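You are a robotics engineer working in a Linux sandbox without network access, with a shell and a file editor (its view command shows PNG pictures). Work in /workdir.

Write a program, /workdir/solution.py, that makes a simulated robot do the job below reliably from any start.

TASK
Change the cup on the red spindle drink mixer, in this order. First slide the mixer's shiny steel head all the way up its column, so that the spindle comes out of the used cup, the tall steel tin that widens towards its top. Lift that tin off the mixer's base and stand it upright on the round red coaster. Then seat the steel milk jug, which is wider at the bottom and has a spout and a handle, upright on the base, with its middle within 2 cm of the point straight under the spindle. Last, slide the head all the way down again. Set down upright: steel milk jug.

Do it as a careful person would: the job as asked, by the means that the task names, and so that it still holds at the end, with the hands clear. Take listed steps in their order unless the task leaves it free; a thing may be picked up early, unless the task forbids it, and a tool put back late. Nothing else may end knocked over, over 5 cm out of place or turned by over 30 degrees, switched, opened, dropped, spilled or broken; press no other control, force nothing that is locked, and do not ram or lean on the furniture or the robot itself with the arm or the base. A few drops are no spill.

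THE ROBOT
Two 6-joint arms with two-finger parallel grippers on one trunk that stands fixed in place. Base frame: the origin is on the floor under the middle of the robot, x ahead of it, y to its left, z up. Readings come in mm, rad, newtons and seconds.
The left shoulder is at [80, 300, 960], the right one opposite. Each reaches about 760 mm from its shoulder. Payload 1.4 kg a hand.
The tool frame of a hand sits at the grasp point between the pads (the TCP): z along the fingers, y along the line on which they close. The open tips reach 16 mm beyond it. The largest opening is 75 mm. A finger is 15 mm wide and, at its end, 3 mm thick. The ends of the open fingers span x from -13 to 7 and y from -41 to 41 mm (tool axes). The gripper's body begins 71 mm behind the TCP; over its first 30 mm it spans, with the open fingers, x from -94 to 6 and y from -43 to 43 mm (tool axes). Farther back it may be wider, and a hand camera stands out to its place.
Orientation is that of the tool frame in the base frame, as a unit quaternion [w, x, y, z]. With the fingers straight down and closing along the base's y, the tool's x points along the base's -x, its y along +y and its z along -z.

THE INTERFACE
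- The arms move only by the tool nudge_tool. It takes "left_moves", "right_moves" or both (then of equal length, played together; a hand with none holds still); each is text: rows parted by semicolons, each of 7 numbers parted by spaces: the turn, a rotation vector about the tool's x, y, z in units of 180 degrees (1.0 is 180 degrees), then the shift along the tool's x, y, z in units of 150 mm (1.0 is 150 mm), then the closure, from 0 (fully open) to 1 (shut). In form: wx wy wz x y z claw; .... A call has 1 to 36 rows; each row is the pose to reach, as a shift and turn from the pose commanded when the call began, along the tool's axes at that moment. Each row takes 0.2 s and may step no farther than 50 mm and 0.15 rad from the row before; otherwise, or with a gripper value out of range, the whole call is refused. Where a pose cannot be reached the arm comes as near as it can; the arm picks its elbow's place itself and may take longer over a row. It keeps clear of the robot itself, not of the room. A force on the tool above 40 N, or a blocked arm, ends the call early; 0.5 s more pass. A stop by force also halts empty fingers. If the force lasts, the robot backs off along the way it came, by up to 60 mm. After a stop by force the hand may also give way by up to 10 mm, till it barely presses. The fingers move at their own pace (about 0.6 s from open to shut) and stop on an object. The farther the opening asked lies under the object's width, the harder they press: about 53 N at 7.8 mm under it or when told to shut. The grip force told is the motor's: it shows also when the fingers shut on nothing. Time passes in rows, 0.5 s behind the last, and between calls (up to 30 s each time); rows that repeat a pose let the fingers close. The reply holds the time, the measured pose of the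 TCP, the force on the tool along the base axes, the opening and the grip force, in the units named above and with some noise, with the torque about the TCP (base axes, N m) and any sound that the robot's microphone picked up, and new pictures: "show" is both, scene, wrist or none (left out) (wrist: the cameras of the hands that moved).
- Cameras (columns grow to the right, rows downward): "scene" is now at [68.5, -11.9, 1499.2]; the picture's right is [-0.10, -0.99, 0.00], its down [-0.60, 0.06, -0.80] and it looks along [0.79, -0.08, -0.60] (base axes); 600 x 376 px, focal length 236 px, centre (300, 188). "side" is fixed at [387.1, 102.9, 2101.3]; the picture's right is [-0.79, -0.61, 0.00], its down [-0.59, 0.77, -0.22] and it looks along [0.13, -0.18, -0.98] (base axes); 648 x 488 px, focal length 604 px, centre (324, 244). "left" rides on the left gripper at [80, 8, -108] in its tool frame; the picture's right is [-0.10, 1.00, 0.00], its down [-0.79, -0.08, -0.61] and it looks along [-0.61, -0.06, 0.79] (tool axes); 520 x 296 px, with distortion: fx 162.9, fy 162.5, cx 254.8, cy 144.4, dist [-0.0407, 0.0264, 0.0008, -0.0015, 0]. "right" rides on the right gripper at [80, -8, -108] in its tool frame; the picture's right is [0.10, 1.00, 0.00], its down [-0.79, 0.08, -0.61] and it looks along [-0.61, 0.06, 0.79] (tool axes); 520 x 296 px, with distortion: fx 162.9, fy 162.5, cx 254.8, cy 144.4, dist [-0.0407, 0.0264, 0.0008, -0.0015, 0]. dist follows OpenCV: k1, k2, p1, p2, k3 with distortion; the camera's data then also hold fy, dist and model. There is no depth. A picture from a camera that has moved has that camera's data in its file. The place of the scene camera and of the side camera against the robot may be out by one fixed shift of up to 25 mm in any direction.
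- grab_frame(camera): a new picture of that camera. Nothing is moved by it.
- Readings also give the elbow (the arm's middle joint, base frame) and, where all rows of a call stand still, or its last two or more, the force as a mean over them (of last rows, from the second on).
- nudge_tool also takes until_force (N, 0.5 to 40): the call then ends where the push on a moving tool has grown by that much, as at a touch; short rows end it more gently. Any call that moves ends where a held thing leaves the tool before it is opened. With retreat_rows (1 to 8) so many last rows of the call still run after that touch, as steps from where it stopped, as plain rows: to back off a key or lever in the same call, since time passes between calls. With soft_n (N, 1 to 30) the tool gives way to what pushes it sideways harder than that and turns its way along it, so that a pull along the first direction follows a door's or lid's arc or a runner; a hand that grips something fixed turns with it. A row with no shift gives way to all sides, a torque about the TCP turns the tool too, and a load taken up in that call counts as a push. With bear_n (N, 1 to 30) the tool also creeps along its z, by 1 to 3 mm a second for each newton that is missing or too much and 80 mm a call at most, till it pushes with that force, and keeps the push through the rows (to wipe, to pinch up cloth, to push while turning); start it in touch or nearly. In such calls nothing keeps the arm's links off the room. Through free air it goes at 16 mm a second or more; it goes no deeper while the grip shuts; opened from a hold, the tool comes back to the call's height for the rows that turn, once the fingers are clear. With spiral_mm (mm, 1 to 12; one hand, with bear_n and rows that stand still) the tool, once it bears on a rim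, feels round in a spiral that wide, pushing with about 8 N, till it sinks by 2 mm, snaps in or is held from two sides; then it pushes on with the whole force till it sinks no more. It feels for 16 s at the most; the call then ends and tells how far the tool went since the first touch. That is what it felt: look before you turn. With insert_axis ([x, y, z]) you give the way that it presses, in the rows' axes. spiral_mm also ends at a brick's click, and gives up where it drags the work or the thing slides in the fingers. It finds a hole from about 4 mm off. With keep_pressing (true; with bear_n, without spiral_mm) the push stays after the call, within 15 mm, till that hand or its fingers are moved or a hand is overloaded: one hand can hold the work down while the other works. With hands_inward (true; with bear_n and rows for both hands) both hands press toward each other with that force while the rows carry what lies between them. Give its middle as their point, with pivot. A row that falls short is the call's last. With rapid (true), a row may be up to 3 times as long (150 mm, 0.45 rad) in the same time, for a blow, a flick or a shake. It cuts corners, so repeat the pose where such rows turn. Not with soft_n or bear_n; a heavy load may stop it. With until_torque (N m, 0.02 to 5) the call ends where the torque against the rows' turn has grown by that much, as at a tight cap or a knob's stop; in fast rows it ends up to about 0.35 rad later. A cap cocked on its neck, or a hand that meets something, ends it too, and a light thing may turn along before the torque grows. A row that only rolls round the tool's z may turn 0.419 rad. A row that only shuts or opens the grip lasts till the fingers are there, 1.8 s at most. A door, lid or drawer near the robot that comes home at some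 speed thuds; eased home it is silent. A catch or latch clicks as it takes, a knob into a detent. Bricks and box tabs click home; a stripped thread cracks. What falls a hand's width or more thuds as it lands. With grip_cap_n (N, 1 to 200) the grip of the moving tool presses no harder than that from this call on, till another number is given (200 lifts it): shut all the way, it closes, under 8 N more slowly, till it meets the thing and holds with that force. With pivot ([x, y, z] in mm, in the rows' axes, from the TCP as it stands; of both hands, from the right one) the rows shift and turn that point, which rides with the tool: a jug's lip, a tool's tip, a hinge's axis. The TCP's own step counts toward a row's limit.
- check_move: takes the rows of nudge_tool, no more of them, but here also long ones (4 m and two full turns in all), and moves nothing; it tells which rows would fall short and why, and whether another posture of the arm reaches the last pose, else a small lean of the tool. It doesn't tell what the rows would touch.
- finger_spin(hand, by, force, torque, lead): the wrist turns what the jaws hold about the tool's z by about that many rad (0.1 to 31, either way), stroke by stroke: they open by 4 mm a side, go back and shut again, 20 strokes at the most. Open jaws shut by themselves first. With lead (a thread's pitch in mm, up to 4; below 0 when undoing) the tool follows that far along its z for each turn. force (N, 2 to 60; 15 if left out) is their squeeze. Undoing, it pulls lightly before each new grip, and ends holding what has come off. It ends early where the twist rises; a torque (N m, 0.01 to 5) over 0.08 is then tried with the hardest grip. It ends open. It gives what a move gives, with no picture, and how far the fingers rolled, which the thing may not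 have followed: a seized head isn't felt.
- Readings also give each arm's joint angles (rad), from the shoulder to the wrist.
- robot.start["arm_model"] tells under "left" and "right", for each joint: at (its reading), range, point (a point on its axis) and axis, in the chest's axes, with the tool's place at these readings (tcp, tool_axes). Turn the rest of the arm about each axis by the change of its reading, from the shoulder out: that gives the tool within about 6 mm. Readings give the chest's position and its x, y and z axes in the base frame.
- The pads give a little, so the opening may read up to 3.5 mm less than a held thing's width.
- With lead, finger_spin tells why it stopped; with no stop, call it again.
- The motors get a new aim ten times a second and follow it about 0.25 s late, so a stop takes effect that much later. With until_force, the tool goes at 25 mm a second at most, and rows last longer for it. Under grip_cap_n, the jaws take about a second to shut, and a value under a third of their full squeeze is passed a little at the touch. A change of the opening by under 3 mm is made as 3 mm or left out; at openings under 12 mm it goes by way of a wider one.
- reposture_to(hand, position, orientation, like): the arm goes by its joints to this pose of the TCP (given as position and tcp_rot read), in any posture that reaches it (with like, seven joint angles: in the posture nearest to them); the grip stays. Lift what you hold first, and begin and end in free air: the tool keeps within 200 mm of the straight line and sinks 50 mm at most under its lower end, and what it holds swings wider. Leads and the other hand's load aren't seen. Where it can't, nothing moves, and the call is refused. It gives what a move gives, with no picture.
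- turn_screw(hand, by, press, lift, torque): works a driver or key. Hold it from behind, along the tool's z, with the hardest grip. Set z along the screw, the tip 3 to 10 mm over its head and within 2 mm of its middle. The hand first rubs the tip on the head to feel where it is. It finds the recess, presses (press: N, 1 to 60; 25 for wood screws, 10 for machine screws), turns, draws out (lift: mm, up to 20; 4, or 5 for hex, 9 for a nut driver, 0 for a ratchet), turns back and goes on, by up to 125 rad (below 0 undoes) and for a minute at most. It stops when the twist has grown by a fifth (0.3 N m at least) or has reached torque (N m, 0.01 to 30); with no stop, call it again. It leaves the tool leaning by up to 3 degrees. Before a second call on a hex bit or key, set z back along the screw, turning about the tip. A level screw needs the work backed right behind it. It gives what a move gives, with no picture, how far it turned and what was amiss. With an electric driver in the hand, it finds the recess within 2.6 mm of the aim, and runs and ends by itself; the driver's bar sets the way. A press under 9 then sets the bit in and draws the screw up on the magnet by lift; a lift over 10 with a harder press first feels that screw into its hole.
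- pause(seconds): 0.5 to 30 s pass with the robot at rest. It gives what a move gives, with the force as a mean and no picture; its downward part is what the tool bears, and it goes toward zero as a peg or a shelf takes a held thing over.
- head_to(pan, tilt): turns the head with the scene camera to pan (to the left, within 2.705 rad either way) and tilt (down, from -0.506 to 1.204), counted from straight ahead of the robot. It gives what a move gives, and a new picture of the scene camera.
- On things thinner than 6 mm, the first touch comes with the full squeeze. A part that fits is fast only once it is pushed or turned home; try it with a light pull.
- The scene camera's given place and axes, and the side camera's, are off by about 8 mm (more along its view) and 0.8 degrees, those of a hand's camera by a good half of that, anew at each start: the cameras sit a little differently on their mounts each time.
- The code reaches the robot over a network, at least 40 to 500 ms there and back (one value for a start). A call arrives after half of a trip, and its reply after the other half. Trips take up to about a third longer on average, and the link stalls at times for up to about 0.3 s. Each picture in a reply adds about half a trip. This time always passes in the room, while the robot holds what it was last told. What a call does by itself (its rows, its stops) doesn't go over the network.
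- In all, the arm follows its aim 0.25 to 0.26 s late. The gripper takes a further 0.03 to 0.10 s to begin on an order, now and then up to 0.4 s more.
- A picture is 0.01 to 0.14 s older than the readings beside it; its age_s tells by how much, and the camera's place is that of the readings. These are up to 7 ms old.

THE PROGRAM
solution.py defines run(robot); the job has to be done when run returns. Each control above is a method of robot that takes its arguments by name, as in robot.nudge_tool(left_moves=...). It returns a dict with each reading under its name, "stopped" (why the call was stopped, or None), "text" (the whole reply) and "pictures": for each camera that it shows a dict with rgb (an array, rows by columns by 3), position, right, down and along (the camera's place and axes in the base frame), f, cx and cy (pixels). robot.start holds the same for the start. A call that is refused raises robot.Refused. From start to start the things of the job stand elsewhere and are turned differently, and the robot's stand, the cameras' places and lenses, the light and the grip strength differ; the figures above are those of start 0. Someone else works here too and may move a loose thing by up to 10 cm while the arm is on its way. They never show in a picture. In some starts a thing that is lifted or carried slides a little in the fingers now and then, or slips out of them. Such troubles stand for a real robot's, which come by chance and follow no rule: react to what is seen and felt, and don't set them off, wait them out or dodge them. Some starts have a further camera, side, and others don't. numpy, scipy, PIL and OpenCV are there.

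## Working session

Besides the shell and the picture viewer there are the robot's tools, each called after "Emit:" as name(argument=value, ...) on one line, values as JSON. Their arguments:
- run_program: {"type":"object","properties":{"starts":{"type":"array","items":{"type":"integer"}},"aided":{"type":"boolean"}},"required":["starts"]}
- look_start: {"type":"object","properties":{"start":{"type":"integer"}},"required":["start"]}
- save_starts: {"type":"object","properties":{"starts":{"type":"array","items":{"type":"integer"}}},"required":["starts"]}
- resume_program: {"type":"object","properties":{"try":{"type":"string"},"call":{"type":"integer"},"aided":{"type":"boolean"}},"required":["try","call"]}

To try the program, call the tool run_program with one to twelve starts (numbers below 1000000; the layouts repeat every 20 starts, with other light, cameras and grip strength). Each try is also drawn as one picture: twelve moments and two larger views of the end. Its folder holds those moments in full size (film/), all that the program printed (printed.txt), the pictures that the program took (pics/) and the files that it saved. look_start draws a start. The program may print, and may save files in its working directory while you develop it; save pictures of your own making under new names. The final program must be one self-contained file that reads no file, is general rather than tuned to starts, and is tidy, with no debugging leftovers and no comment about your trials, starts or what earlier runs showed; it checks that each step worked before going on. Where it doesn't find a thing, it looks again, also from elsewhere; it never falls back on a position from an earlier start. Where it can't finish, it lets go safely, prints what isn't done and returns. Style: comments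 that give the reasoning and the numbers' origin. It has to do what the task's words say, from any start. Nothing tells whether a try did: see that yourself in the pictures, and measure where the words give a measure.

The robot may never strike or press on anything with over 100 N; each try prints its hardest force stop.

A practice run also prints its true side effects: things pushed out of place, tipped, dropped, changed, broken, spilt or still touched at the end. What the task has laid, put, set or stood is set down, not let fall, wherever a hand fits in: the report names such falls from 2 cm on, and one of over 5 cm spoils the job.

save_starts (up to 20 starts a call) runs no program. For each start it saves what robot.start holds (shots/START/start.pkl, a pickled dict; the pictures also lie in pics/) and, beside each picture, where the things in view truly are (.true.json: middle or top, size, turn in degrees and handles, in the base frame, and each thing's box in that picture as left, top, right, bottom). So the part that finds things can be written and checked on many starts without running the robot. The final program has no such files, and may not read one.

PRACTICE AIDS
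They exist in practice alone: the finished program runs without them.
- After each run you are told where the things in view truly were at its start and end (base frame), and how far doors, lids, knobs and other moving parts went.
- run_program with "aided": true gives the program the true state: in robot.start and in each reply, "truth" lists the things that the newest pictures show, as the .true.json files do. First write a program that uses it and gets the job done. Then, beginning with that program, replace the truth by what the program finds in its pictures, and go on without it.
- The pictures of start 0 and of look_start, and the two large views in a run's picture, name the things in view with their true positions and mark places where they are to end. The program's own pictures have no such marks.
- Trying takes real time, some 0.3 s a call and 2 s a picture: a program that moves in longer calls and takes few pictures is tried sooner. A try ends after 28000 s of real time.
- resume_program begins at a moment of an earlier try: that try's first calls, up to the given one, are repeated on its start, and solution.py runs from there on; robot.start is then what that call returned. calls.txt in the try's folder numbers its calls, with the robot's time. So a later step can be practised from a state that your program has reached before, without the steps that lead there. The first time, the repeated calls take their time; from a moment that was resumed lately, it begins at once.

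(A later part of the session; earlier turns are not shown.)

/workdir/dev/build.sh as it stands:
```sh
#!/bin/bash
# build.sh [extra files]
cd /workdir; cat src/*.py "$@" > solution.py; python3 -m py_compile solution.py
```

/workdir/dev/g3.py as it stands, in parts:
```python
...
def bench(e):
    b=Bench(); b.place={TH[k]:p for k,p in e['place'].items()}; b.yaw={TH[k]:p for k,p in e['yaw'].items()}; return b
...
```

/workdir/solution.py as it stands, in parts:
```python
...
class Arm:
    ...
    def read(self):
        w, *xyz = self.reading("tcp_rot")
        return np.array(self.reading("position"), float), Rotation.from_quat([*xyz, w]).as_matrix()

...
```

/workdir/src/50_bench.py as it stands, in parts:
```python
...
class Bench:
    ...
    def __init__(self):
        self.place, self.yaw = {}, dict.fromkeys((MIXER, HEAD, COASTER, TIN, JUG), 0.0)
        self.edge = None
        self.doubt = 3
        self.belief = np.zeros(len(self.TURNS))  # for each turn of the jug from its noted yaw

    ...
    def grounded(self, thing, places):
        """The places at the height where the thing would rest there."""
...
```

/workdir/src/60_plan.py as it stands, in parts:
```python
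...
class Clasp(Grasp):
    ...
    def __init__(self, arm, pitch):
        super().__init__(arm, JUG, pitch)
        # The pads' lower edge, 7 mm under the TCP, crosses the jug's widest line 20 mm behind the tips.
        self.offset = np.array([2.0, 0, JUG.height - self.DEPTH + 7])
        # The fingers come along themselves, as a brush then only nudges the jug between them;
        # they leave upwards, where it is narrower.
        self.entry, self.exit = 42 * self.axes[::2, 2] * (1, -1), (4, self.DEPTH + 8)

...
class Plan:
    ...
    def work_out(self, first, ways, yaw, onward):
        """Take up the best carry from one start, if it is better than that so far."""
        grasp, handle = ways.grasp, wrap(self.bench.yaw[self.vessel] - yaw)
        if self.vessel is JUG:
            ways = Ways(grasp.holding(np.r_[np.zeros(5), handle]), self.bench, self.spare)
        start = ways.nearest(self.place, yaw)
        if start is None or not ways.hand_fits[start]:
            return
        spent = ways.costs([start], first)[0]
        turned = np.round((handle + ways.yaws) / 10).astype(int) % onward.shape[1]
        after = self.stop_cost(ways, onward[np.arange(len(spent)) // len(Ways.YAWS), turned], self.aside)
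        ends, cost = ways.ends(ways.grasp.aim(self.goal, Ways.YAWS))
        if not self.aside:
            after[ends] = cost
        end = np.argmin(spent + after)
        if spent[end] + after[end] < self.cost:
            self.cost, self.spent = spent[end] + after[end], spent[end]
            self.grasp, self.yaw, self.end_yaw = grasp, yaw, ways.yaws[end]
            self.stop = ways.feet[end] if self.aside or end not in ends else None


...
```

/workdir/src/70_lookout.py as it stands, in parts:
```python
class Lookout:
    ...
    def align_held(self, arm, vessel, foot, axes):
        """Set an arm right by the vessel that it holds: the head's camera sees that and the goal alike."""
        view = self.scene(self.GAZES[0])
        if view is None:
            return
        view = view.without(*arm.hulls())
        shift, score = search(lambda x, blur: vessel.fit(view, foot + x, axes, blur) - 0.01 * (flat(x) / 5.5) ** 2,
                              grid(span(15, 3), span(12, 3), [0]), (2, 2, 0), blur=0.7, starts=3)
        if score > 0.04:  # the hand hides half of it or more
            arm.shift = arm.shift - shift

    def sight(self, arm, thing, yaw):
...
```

```bash
cd /workdir; for r in 027_start214 027_start204 026_start216 025_start216; do ls -l --time-style=full-iso runs/$r/ runs/$r/pics | grep -E 'solution.py|film.png|dbg|printed' | awk '{print $7,$9}' | cut -c1-8,19-; ls runs/$r/pics | grep -c png; done; uptime
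python3 - <<'E'
def sub(f,a,b):
    s=open(f).read(); assert s.count(a)==1,(f,a,s.count(a)); open(f,'w').write(s.replace(a,b))
sub('src/60_plan.py',"self.stop = ways.feet[end] if self.aside or end not in ends else None","self.stop = self.bench.grounded(self.vessel, ways.feet[end]) if self.aside or end not in ends else None")
sub('src/60_plan.py',"self.entry, self.exit = 42 * self.axes","self.entry, self.exit = 58 * self.axes")
sub('src/70_lookout.py','''        if score > 0.04:  # the hand hides half of it or more
            arm.shift = arm.shift - shift
''','''        if score > 0.04:  # the hand hides half of it or more, so this is no surer than the arm's own look
            arm.shift = arm.shift - shift / 2
''')
sub('src/50_bench.py',"self.doubt = 3","self.doubt = 4")
E
grep -n "entry" src/*.py
```

```text
07:17:37 dbg.txt
00:00:00 film.png
07:17:37 printed.txt
06:33:07 solution.py
68
07:10:48 dbg.txt
00:00:00 film.png
07:10:48 printed.txt
06:33:12 solution.py
67
05:59:24 dbg.txt
00:00:00 film.png
05:59:24 printed.txt
05:28:20 solution.py
67
00:00:00 film.png
04:48:09 printed.txt
04:27:39 solution.py
65
 07:20:32 up 12:29,  0 users,  load average: 0.15, 0.12, 0.17
src/60_plan.py:8:    each lets go. Its entry and exit are ways back and up from the hold.
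src/60_plan.py:109:        self.entry, self.exit = (22, depth + 10), (22, depth + 12)
src/60_plan.py:131:        self.entry, self.exit = 58 * self.axes[::2, 2] * (1, -1), (4, self.DEPTH + 8)
src/75_steps.py:156:        arm.move(grasp.pose(foot, self.yaw, *grasp.entry), within=2.5, speed=60)
src/75_steps.py:163:            arm.move(grasp.pose(foot, self.yaw, *grasp.entry), within=2, speed=60)
```

```bash
cd /workdir; dev/build.sh dev/log.py; timeout 500 python3 dev/t2.py 14 9
```

```text
14 M720,-190 J568,67 C607,223 | jug r+0 p20 20>30 690,-25 h10 n0/9 | tin r-1 p25 -10>30 585,95 h30 n10/28 | tin l+1 p45 -20>-10 - h20 n0/10 | jug r+0 p20 20>0 - h30 n11/12 35s
9 M670,-240 J561,-35 C664,266 | jug r+0 p20 10>20 640,-75 h10 n0/6 | tin r-1 p35 -10>30 565,30 h30 n10/26 | tin l+1 p35 -30>0 - h20 n0/17 | jug r+0 p20 10>10 - h30 n11/12 41s
```

Emit:
run_program(starts=[85,211,213,221,40,49,57,68,69,87,95,97], aided=true)

```text
start 85: the program ran to its end; ended at 590 s after 250 calls; force stops 0; side effects: none; picture: runs/028_start85/film.png
truly, at the start (base frame, mm): mixer head middle [684.0, -190.0, 1215.0], slid to -0.0 (shut 0.0, open 120.0); mixing tin middle [670.0, -190.0, 985.0], turned 0.0 degrees; cork coaster middle [541.0, 278.0, 902.0], turned 52.0 degrees; steel milk jug middle [603.0, 101.0, 955.0], turned 0.0 degrees; drink mixer base top [670.0, -190.0, 920.0], turned -90.0 degrees; mixer spindle middle [670.0, -190.0, 1038.0], turned to 0.0 degrees (shut 0.0, open 360.0); mixer speed knob middle [760.0, -245.0, 933.0], turned to 0.0 degrees (shut 0.0, open 120.0); drink mixer middle [705.0, -190.0, 1116.0], turned -90.0 degrees; rocks glass middle [780.0, 210.0, 943.0], turned 0.0 degrees; garnish drawer middle [692.0, 24.0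, 751.0], slid to 0.0 (shut 0.0, open 400.0); rocks glass middle [800.0, 430.0, 943.0], turned 0.0 degrees
truly, at the end (base frame, mm): mixer head middle [684.0, -190.0, 1215.0], slid to -0.0 (shut 0.0, open 120.0); mixing tin middle [542.0, 278.0, 970.0], turned 53.0 degrees; cork coaster middle [541.0, 278.0, 902.0], turned 52.0 degrees; steel milk jug middle [678.0, -190.0, 975.0], turned 4.0 degrees; drink mixer base top [670.0, -190.0, 920.0], turned -90.0 degrees; mixer spindle middle [670.0, -190.0, 1038.0], turned to -0.0 degrees (shut 0.0, open 360.0)
truly, parts that move: mixer head slides from 0 (shut) to 120 (open) mm: -0 at the start, -0 to 120 on the way, -0 at the end; mixer spindle turns from 0 (shut) to 360 (open) degrees: 0 at the start, 0 to 0 on the way, -0 at the end; mixer speed knob turns from 0 (shut) to 120 (open) degrees: 0 at the start, 0 to 0 on the way, 0 at the end; garnish drawer slides from 0 (shut) to 400 (open) mm: 0 at the start, 0 to 0 on the way, 0 at the end; press ram slides from 0 (shut) to 75 (open) mm: -0 at the start, -0 to -0 on the way, -0 at the end
Trouble: the right hand's camera doesn't show the tin where it stood.
Done.

start 211: the program ran to its end; ended at 602 s after 284 calls; force stops 0; side effects: none; picture: runs/028_start211/film.png
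truly, at the start (base frame, mm): mixer head middle [734.0, -240.0, 1215.0], slid to -0.0 (shut 0.0, open 120.0); mixing tin middle [720.0, -240.0, 985.0], turned 0.0 degrees; cork coaster middle [708.0, 167.0, 902.0], turned -86.0 degrees; steel milk jug middle [570.0, -65.0, 955.0], turned 0.0 degrees; drink mixer base top [720.0, -240.0, 920.0], turned -90.0 degrees; mixer spindle middle [720.0, -240.0, 1038.0], turned to 0.0 degrees (shut 0.0, open 360.0); mixer speed knob middle [810.0, -295.0, 933.0], turned to 0.0 degrees (shut 0.0, open 120.0); drink mixer middle [755.0, -240.0, 1116.0], turned -90.0 degrees
truly, at the end (base frame, mm): mixer head middle [734.0, -240.0, 1215.0], slid to -0.0 (shut 0.0, open 120.0); mixing tin middle [717.0, 164.0, 970.0], turned 89.0 degrees; cork coaster middle [708.0, 167.0, 902.0], turned -86.0 degrees; steel milk jug middle [731.0, -237.0, 975.0], turned 4.0 degrees; drink mixer base top [720.0, -240.0, 920.0], turned -90.0 degrees; mixer spindle middle [720.0, -240.0, 1038.0], turned to -0.0 degrees (shut 0.0, open 360.0)
truly, parts that move: mixer head slides from 0 (shut) to 120 (open) mm: -0 at the start, -0 to 120 on the way, -0 at the end; mixer spindle turns from 0 (shut) to 360 (open) degrees: 0 at the start, 0 to 0 on the way, -0 at the end; mixer speed knob turns from 0 (shut) to 120 (open) degrees: 0 at the start, 0 to 0 on the way, 0 at the end; garnish drawer slides from 0 (shut) to 400 (open) mm: 0 at the start, 0 to 0 on the way, 0 at the end; press ram slides from 0 (shut) to 75 (open) mm: -0 at the start, -0 to -0 on the way, -0 at the end; ice crusher crank turns from 0 (shut) to 360 (open) degrees: -0 at the start, -0 to -0 on the way, -0 at the end
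Done.

start 213: the program ran to its end; ended at 524 s after 233 calls; force stops 0; side effects: none; picture: runs/028_start213/film.png
truly, at the start (base frame, mm): mixer head middle [684.0, -290.0, 1215.0], slid to -0.0 (shut 0.0, open 120.0); mixing tin middle [670.0, -290.0, 985.0], turned 0.0 degrees; cork coaster middle [535.0, 203.0, 902.0], turned 24.0 degrees; steel milk jug middle [641.0, -43.0, 955.0], turned 0.0 degrees; drink mixer base top [670.0, -290.0, 920.0], turned -90.0 degrees; mixer spindle middle [670.0, -290.0, 1038.0], turned to 0.0 degrees (shut 0.0, open 360.0); drink mixer middle [705.0, -290.0, 1116.0], turned -90.0 degrees; mixer speed knob middle [760.0, -345.0, 933.0], turned to 0.0 degrees (shut 0.0, open 120.0); garnish drawer middle [692.0, -76.0, 751.0], slid to 0.0 (shut 0.0, open 400.0); rocks glass middle [800.0, 330.0, 943.0], turned 0.0 degrees; rocks glass middle [780.0, 110.0, 943.0], turned 0.0 degrees; lime half middle [795.0, -100.0, 926.0], turned 0.0 degrees
truly, at the end (base frame, mm): mixer head middle [684.0, -290.0, 1215.0], slid to -0.0 (shut 0.0, open 120.0); mixing tin middle [539.0, 200.0, 970.0], turned 76.0 degrees; cork coaster middle [535.0, 203.0, 902.0], turned 24.0 degrees; steel milk jug middle [677.0, -286.0, 975.0], turned 0.0 degrees; drink mixer base top [670.0, -290.0, 920.0], turned -90.0 degrees; mixer spindle middle [670.0, -290.0, 1038.0], turned to 0.0 degrees (shut 0.0, open 360.0); drink mixer middle [705.0, -290.0, 1116.0], turned -90.0 degrees
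truly, parts that move: mixer head slides from 0 (shut) to 120 (open) mm: -0 at the start, -0 to 120 on the way, -0 at the end; mixer spindle turns from 0 (shut) to 360 (open) degrees: 0 at the start, 0 to 0 on the way, 0 at the end; mixer speed knob turns from 0 (shut) to 120 (open) degrees: 0 at the start, 0 to 0 on the way, 0 at the end; garnish drawer slides from 0 (shut) to 400 (open) mm: 0 at the start, 0 to 0 on the way, 0 at the end; press ram slides from 0 (shut) to 75 (open) mm: -0 at the start, -0 to -0 on the way, -0 at the end
Trouble: the tin has slid in the fingers.
Trouble: the left hand's camera doesn't show the tin where it stood.
Done.

start 221: the program ran to its end; ended at 567 s after 236 calls; force stops 0; side effects: none; picture: runs/028_start221/film.png
truly, at the start (base frame, mm): mixer head middle [684.0, -190.0, 1215.0], slid to -0.0 (shut 0.0, open 120.0); mixing tin middle [670.0, -190.0, 985.0], turned 0.0 degrees; cork coaster middle [673.0, 238.0, 902.0], turned -86.0 degrees; steel milk jug middle [531.0, 51.0, 955.0], turned 0.0 degrees; drink mixer base top [670.0, -190.0, 920.0], turned -90.0 degrees; mixer spindle middle [670.0, -190.0, 1038.0], turned to 0.0 degrees (shut 0.0, open 360.0); drink mixer middle [705.0, -190.0, 1116.0], turned -90.0 degrees; rocks glass middle [780.0, 210.0, 943.0], turned 0.0 degrees; garnish drawer middle [692.0, 24.0, 751.0], slid to 0.0 (shut 0.0, open 400.0); rocks glass middle [800.0, 430.0, 943.0], turned 0.0 degrees
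truly, at the end (base frame, mm): mixer head middle [684.0, -190.0, 1215.0], slid to -0.0 (shut 0.0, open 120.0); mixing tin middle [673.0, 234.0, 970.0], turned 68.0 degrees; cork coaster middle [673.0, 238.0, 902.0], turned -86.0 degrees; steel milk jug middle [683.0, -187.0, 975.0], turned 3.0 degrees; drink mixer base top [670.0, -190.0, 920.0], turned -90.0 degrees; mixer spindle middle [670.0, -190.0, 1038.0], turned to 0.0 degrees (shut 0.0, open 360.0)
truly, parts that move: mixer head slides from 0 (shut) to 120 (open) mm: -0 at the start, -0 to 120 on the way, -0 at the end; mixer spindle turns from 0 (shut) to 360 (open) degrees: 0 at the start, 0 to 0 on the way, 0 at the end; garnish drawer slides from 0 (shut) to 400 (open) mm: 0 at the start, 0 to 0 on the way, 0 at the end; mixer speed knob turns from 0 (shut) to 120 (open) degrees: 0 at the start, 0 to 0 on the way, 0 at the end; press ram slides from 0 (shut) to 75 (open) mm: -0 at the start, -0 to -0 on the way, -0 at the end; ice crusher crank turns from 0 (shut) to 360 (open) degrees: -0 at the start, -0 to -0 on the way, -0 at the end
Done.

start 40: the program ran to its end; ended at 746 s after 284 calls; force stops 0; side effects: none; picture: runs/028_start40/film.png
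truly, at the start (base frame, mm): mixer head middle [684.0, -140.0, 1215.0], slid to -0.0 (shut 0.0, open 120.0); mixing tin middle [670.0, -140.0, 985.0], turned 0.0 degrees; cork coaster middle [617.0, 191.0, 902.0], turned 111.0 degrees; steel milk jug middle [534.0, 72.0, 955.0], turned 0.0 degrees; drink mixer base top [670.0, -140.0, 920.0], turned -90.0 degrees; mixer spindle middle [670.0, -140.0, 1038.0], turned to 0.0 degrees (shut 0.0, open 360.0); rocks glass middle [780.0, 260.0, 943.0], turned 0.0 degrees; garnish drawer middle [692.0, 74.0, 751.0], slid to 0.0 (shut 0.0, open 400.0); drink mixer middle [705.0, -140.0, 1116.0], turned -90.0 degrees; lime half middle [795.0, 125.0, 926.0], turned 0.0 degrees; rocks glass middle [800.0, 480.0, 943.0], turned 0.0 degrees
truly, at the end (base frame, mm): mixer head middle [684.0, -140.0, 1215.0], slid to -0.0 (shut 0.0, open 120.0); mixing tin middle [619.0, 190.0, 970.0], turned 25.0 degrees; cork coaster middle [617.0, 191.0, 902.0], turned 111.0 degrees; steel milk jug middle [685.0, -138.0, 975.0], turned -1.0 degrees; drink mixer base top [670.0, -140.0, 920.0], turned -90.0 degrees; mixer spindle middle [670.0, -140.0, 1038.0], turned to -0.0 degrees (shut 0.0, open 360.0)
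truly, parts that move: mixer head slides from 0 (shut) to 120 (open) mm: -0 at the start, -0 to 120 on the way, -0 at the end; mixer spindle turns from 0 (shut) to 360 (open) degrees: 0 at the start, 0 to 0 on the way, -0 at the end; garnish drawer slides from 0 (shut) to 400 (open) mm: 0 at the start, 0 to 0 on the way, 0 at the end; mixer speed knob turns from 0 (shut) to 120 (open) degrees: 0 at the start, 0 to 0 on the way, 0 at the end; press ram slides from 0 (shut) to 75 (open) mm: -0 at the start, -0 to -0 on the way, -0 at the end
Trouble: the left hand's camera doesn't show the jug where it stood.
Trouble: the right arm was stopped: stopped in row 6 (right hand): the held thing left the tool; the commanded pose is now the measured one.
Trouble: the tin has slid in the fingers.
Trouble: the jug has slid in the fingers.
Done.

start 49: the program ran to its end; ended at 443 s after 179 calls; force stops 0; side effects: none; picture: runs/028_start49/film.png
truly, at the start (base frame, mm): mixer head middle [684.0, -240.0, 1215.0], slid to -0.0 (shut 0.0, open 120.0); mixing tin middle [670.0, -240.0, 985.0], turned 0.0 degrees; cork coaster middle [664.0, 266.0, 902.0], turned -95.0 degrees; steel milk jug middle [577.0, -35.0, 955.0], turned 0.0 degrees; drink mixer base top [670.0, -240.0, 920.0], turned -90.0 degrees; mixer spindle middle [670.0, -240.0, 1038.0], turned to 0.0 degrees (shut 0.0, open 360.0); mixer speed knob middle [760.0, -295.0, 933.0], turned to 0.0 degrees (shut 0.0, open 120.0); drink mixer middle [705.0, -240.0, 1116.0], turned -90.0 degrees; rocks glass middle [780.0, 160.0, 943.0], turned 0.0 degrees; rocks glass middle [800.0, 380.0, 943.0], turned 0.0 degrees; garnish drawer middle [692.0, -26.0, 751.0], slid to 0.0 (shut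 0.0, open 400.0)
truly, at the end (base frame, mm): mixer head middle [684.0, -240.0, 1335.0], slid to 119.6 (shut 0.0, open 120.0); mixing tin middle [527.0, -142.0, 965.0], turned 6.0 degrees; cork coaster middle [664.0, 266.0, 902.0], turned -95.0 degrees; steel milk jug middle [662.0, -71.0, 955.0], turned 11.0 degrees; drink mixer base top [670.0, -240.0, 920.0], turned -90.0 degrees; mixer spindle middle [670.0, -240.0, 1157.0], turned to -0.0 degrees (shut 0.0, open 360.0)
truly, parts that move: mixer head slides from 0 (shut) to 120 (open) mm: -0 at the start, -0 to 120 on the way, 119.6 at the end; mixer spindle turns from 0 (shut) to 360 (open) degrees: 0 at the start, 0 to 0 on the way, -0 at the end; mixer speed knob turns from 0 (shut) to 120 (open) degrees: 0 at the start, 0 to 0 on the way, 0 at the end; garnish drawer slides from 0 (shut) to 400 (open) mm: 0 at the start, 0 to 0 on the way, 0 at the end; press ram slides from 0 (shut) to 75 (open) mm: -0 at the start, -0 to -0 on the way, -0 at the end
Trouble: the tin has slid in the fingers.
Trouble: the tin has slid in the fingers.
Trouble: the tin has slid in the fingers.
Trouble: the tin has slid in the fingers.
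Not done: stand the tin on the coaster; seat the jug under the spindle; slide the head down.

start 57: the program ran to its end; ended at 444 s after 195 calls; force stops 0; side effects: none; picture: runs/028_start57/film.png
truly, at the start (base frame, mm): mixer head middle [634.0, -190.0, 1215.0], slid to -0.0 (shut 0.0, open 120.0); mixing tin middle [620.0, -190.0, 985.0], turned 0.0 degrees; cork coaster middle [518.0, 156.0, 902.0], turned 23.0 degrees; steel milk jug middle [601.0, -30.0, 955.0], turned 0.0 degrees; drink mixer base top [620.0, -190.0, 920.0], turned -90.0 degrees; mixer spindle middle [620.0, -190.0, 1038.0], turned to 0.0 degrees (shut 0.0, open 360.0); mixer speed knob middle [710.0, -245.0, 933.0], turned to 0.0 degrees (shut 0.0, open 120.0); drink mixer middle [655.0, -190.0, 1116.0], turned -90.0 degrees; rocks glass middle [730.0, 210.0, 943.0], turned 0.0 degrees
truly, at the end (base frame, mm): mixer head middle [634.0, -190.0, 1215.0], slid to -0.0 (shut 0.0, open 120.0); mixing tin middle [521.0, 149.0, 970.0], turned -2.0 degrees; cork coaster middle [518.0, 156.0, 902.0], turned 23.0 degrees; steel milk jug middle [626.0, -191.0, 975.0], turned 2.0 degrees; drink mixer base top [620.0, -190.0, 920.0], turned -90.0 degrees; mixer spindle middle [620.0, -190.0, 1038.0], turned to 0.0 degrees (shut 0.0, open 360.0); drink mixer middle [655.0, -190.0, 1116.0], turned -90.0 degrees
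truly, parts that move: mixer head slides from 0 (shut) to 120 (open) mm: -0 at the start, -0 to 120 on the way, -0 at the end; mixer spindle turns from 0 (shut) to 360 (open) degrees: 0 at the start, 0 to 0 on the way, 0 at the end; mixer speed knob turns from 0 (shut) to 120 (open) degrees: 0 at the start, 0 to 0 on the way, 0 at the end; garnish drawer slides from 0 (shut) to 400 (open) mm: 0 at the start, 0 to 0 on the way, 0 at the end; press ram slides from 0 (shut) to 75 (open) mm: -0 at the start, -0 to -0 on the way, -0 at the end
Trouble: the jug has slid in the fingers.
Done.

start 68: the program ran to its end; ended at 522 s after 237 calls; force stops 0; side effects: none; picture: runs/028_start68/film.png
truly, at the start (base frame, mm): mixer head middle [684.0, -140.0, 1215.0], slid to -0.0 (shut 0.0, open 120.0); mixing tin middle [670.0, -140.0, 985.0], turned 0.0 degrees; cork coaster middle [625.0, 294.0, 902.0], turned -165.0 degrees; steel milk jug middle [620.0, 46.0, 955.0], turned 0.0 degrees; drink mixer base top [670.0, -140.0, 920.0], turned -90.0 degrees; mixer spindle middle [670.0, -140.0, 1038.0], turned to 0.0 degrees (shut 0.0, open 360.0); rocks glass middle [780.0, 260.0, 943.0], turned 0.0 degrees; garnish drawer middle [692.0, 74.0, 751.0], slid to 0.0 (shut 0.0, open 400.0); drink mixer middle [705.0, -140.0, 1116.0], turned -90.0 degrees; lime half middle [795.0, 125.0, 926.0], turned 0.0 degrees; rocks glass middle [800.0, 480.0, 943.0], turned 0.0 degrees
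truly, at the end (base frame, mm): mixer head middle [684.0, -140.0, 1215.0], slid to -0.0 (shut 0.0, open 120.0); mixing tin middle [627.0, 296.0, 970.0], turned 58.0 degrees; cork coaster middle [625.0, 294.0, 902.0], turned -165.0 degrees; steel milk jug middle [677.0, -143.0, 975.0], turned -15.0 degrees; drink mixer base top [670.0, -140.0, 920.0], turned -90.0 degrees; mixer spindle middle [670.0, -140.0, 1038.0], turned to 0.0 degrees (shut 0.0, open 360.0)
truly, parts that move: mixer head slides from 0 (shut) to 120 (open) mm: -0 at the start, -0 to 120 on the way, -0 at the end; mixer spindle turns from 0 (shut) to 360 (open) degrees: 0 at the start, 0 to 0 on the way, 0 at the end; garnish drawer slides from 0 (shut) to 400 (open) mm: 0 at the start, 0 to 0 on the way, 0 at the end; mixer speed knob turns from 0 (shut) to 120 (open) degrees: 0 at the start, 0 to 0 on the way, 0 at the end; press ram slides from 0 (shut) to 75 (open) mm: -0 at the start, -0 to -0 on the way, -0 at the end; ice crusher crank turns from 0 (shut) to 360 (open) degrees: -0 at the start, -0 to -0 on the way, -0 at the end
Trouble: the left arm was stopped: stopped in row 5 (left hand): the held thing left the tool; the commanded pose is now the measured one.
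Trouble: the right hand's camera doesn't show the tin where it stood.
Done.

start 69: the program ran to its end; ended at 819 s after 348 calls; force stops 0; side effects: none; picture: runs/028_start69/film.png
truly, at the start (base frame, mm): mixer head middle [684.0, -240.0, 1215.0], slid to -0.0 (shut 0.0, open 120.0); mixing tin middle [670.0, -240.0, 985.0], turned 0.0 degrees; cork coaster middle [664.0, 266.0, 902.0], turned -95.0 degrees; steel milk jug middle [577.0, -35.0, 955.0], turned 0.0 degrees; drink mixer base top [670.0, -240.0, 920.0], turned -90.0 degrees; mixer spindle middle [670.0, -240.0, 1038.0], turned to 0.0 degrees (shut 0.0, open 360.0); drink mixer middle [705.0, -240.0, 1116.0], turned -90.0 degrees; rocks glass middle [780.0, 160.0, 943.0], turned 0.0 degrees; rocks glass middle [800.0, 380.0, 943.0], turned 0.0 degrees; garnish drawer middle [692.0, -26.0, 751.0], slid to 0.0 (shut 0.0, open 400.0)
truly, at the end (base frame, mm): mixer head middle [684.0, -240.0, 1215.0], slid to -0.0 (shut 0.0, open 120.0); mixing tin middle [665.0, 265.0, 970.0], turned 71.0 degrees; cork coaster middle [664.0, 266.0, 902.0], turned -95.0 degrees; steel milk jug middle [682.0, -240.0, 975.0], turned 5.0 degrees; drink mixer base top [670.0, -240.0, 920.0], turned -90.0 degrees; mixer spindle middle [670.0, -240.0, 1038.0], turned to -0.0 degrees (shut 0.0, open 360.0)
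truly, parts that move: mixer head slides from 0 (shut) to 120 (open) mm: -0 at the start, -0 to 119.2 on the way, -0 at the end; mixer spindle turns from 0 (shut) to 360 (open) degrees: 0 at the start, 0 to 0 on the way, -0 at the end; garnish drawer slides from 0 (shut) to 400 (open) mm: 0 at the start, 0 to 0 on the way, 0 at the end; mixer speed knob turns from 0 (shut) to 120 (open) degrees: 0 at the start, 0 to 0 on the way, 0 at the end; press ram slides from 0 (shut) to 75 (open) mm: -0 at the start, -0 to -0 on the way, -0 at the end; ice crusher crank turns from 0 (shut) to 360 (open) degrees: -0 at the start, -0 to -0 on the way, -0 at the end; ice crusher drawer slides from 0 (shut) to 100 (open) mm: -0 at the start, -0 to -0 on the way, -0 at the end
Trouble: the jug has slid in the fingers.
Trouble: the tin has slid in the fingers.
Trouble: the tin has slid in the fingers.
Trouble: the tin has slid in the fingers.
Done.

start 87: the program ran to its end; ended at 624 s after 264 calls; force stops 0; side effects: none; picture: runs/028_start87/film.png
truly, at the start (base frame, mm): mixer head middle [684.0, -190.0, 1215.0], slid to -0.0 (shut 0.0, open 120.0); mixing tin middle [670.0, -190.0, 985.0], turned 0.0 degrees; cork coaster middle [596.0, 265.0, 902.0], turned 166.0 degrees; steel milk jug middle [615.0, 88.0, 955.0], turned 0.0 degrees; drink mixer base top [670.0, -190.0, 920.0], turned -90.0 degrees; mixer spindle middle [670.0, -190.0, 1038.0], turned to 0.0 degrees (shut 0.0, open 360.0); mixer speed knob middle [760.0, -245.0, 933.0], turned to 0.0 degrees (shut 0.0, open 120.0); drink mixer middle [705.0, -190.0, 1116.0], turned -90.0 degrees; rocks glass middle [780.0, 210.0, 943.0], turned 0.0 degrees; garnish drawer middle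 [692.0, 24.0, 751.0], slid to 0.0 (shut 0.0, open 400.0); rocks glass middle [800.0, 430.0, 943.0], turned 0.0 degrees
truly, at the end (base frame, mm): mixer head middle [684.0, -190.0, 1215.0], slid to -0.0 (shut 0.0, open 120.0); mixing tin middle [597.0, 266.0, 970.0], turned 37.0 degrees; cork coaster middle [596.0, 265.0, 902.0], turned 166.0 degrees; steel milk jug middle [678.0, -196.0, 975.0], turned -6.0 degrees; drink mixer base top [670.0, -190.0, 920.0], turned -90.0 degrees; mixer spindle middle [670.0, -190.0, 1038.0], turned to -0.0 degrees (shut 0.0, open 360.0)
truly, parts that move: mixer head slides from 0 (shut) to 120 (open) mm: -0 at the start, -0 to 120 on the way, -0 at the end; mixer spindle turns from 0 (shut) to 360 (open) degrees: 0 at the start, 0 to 0 on the way, -0 at the end; mixer speed knob turns from 0 (shut) to 120 (open) degrees: 0 at the start, 0 to 0 on the way, 0 at the end; garnish drawer slides from 0 (shut) to 400 (open) mm: 0 at the start, 0 to 0 on the way, 0 at the end; press ram slides from 0 (shut) to 75 (open) mm: -0 at the start, -0 to -0 on the way, -0 at the end
Trouble: the left arm was stopped: stopped in row 4 (left hand): the held thing left the tool; the commanded pose is now the measured one.
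Trouble: the tin has slid in the fingers.
Done.

start 95: the program ran to its end; ended at 634 s after 279 calls; force stops 0; side effects: none; picture: runs/028_start95/film.png
truly, at the start (base frame, mm): mixer head middle [684.0, -190.0, 1215.0], slid to -0.0 (shut 0.0, open 120.0); mixing tin middle [670.0, -190.0, 985.0], turned 0.0 degrees; cork coaster middle [550.0, 237.0, 902.0], turned -57.0 degrees; steel milk jug middle [615.0, 71.0, 955.0], turned 0.0 degrees; drink mixer base top [670.0, -190.0, 920.0], turned -90.0 degrees; mixer spindle middle [670.0, -190.0, 1038.0], turned to 0.0 degrees (shut 0.0, open 360.0); mixer speed knob middle [760.0, -245.0, 933.0], turned to 0.0 degrees (shut 0.0, open 120.0); drink mixer middle [705.0, -190.0, 1116.0], turned -90.0 degrees; rocks glass middle [780.0, 210.0, 943.0], turned 0.0 degrees; garnish drawer middle [692.0, 24.0, 751.0], slid to 0.0 (shut 0.0, open 400.0); rocks glass middle [800.0, 430.0, 943.0], turned 0.0 degrees
truly, at the end (base frame, mm): mixer head middle [684.0, -190.0, 1215.0], slid to -0.0 (shut 0.0, open 120.0); mixing tin middle [551.0, 235.0, 970.0], turned 29.0 degrees; cork coaster middle [550.0, 237.0, 902.0], turned -57.0 degrees; steel milk jug middle [683.0, -191.0, 975.0], turned 0.0 degrees; drink mixer base top [670.0, -190.0, 920.0], turned -90.0 degrees; mixer spindle middle [670.0, -190.0, 1038.0], turned to -0.0 degrees (shut 0.0, open 360.0)
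truly, parts that move: mixer head slides from 0 (shut) to 120 (open) mm: -0 at the start, -0 to 120 on the way, -0 at the end; mixer spindle turns from 0 (shut) to 360 (open) degrees: 0 at the start, 0 to 0 on the way, -0 at the end; mixer speed knob turns from 0 (shut) to 120 (open) degrees: 0 at the start, 0 to 0 on the way, 0 at the end; garnish drawer slides from 0 (shut) to 400 (open) mm: 0 at the start, 0 to 0 on the way, 0 at the end; press ram slides from 0 (shut) to 75 (open) mm: -0 at the start, -0 to -0 on the way, -0 at the end
Trouble: the tin has slid in the fingers.
Trouble: the tin has slid in the fingers.
Trouble: the right arm was stopped: stopped in row 5 (right hand): the held thing left the tool; the commanded pose is now the measured one.
Done.

start 97: the program ran to its end; ended at 338 s after 162 calls; force stops 0; side effects: none; picture: runs/028_start97/film.png
truly, at the start (base frame, mm): mixer head middle [634.0, -190.0, 1215.0], slid to -0.0 (shut 0.0, open 120.0); mixing tin middle [620.0, -190.0, 985.0], turned 0.0 degrees; cork coaster middle [518.0, 156.0, 902.0], turned 23.0 degrees; steel milk jug middle [601.0, -30.0, 955.0], turned 0.0 degrees; drink mixer base top [620.0, -190.0, 920.0], turned -90.0 degrees; mixer spindle middle [620.0, -190.0, 1038.0], turned to 0.0 degrees (shut 0.0, open 360.0); mixer speed knob middle [710.0, -245.0, 933.0], turned to 0.0 degrees (shut 0.0, open 120.0); drink mixer middle [655.0, -190.0, 1116.0], turned -90.0 degrees; rocks glass middle [730.0, 210.0, 943.0], turned 0.0 degrees
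truly, at the end (base frame, mm): mixer head middle [634.0, -190.0, 1215.0], slid to -0.0 (shut 0.0, open 120.0); mixing tin middle [520.0, 152.0, 970.0], turned 5.0 degrees; cork coaster middle [518.0, 156.0, 902.0], turned 23.0 degrees; steel milk jug middle [635.0, -189.0, 975.0], turned 3.0 degrees; drink mixer base top [620.0, -190.0, 920.0], turned -90.0 degrees; mixer spindle middle [620.0, -190.0, 1038.0], turned to 0.0 degrees (shut 0.0, open 360.0)
truly, parts that move: mixer head slides from 0 (shut) to 120 (open) mm: -0 at the start, -0 to 120 on the way, -0 at the end; mixer spindle turns from 0 (shut) to 360 (open) degrees: 0 at the start, 0 to 0 on the way, 0 at the end; mixer speed knob turns from 0 (shut) to 120 (open) degrees: 0 at the start, 0 to 0 on the way, 0 at the end; garnish drawer slides from 0 (shut) to 400 (open) mm: 0 at the start, 0 to 0 on the way, 0 at the end; press ram slides from 0 (shut) to 75 (open) mm: -0 at the start, -0 to -0 on the way, -0 at the end
Done.
```

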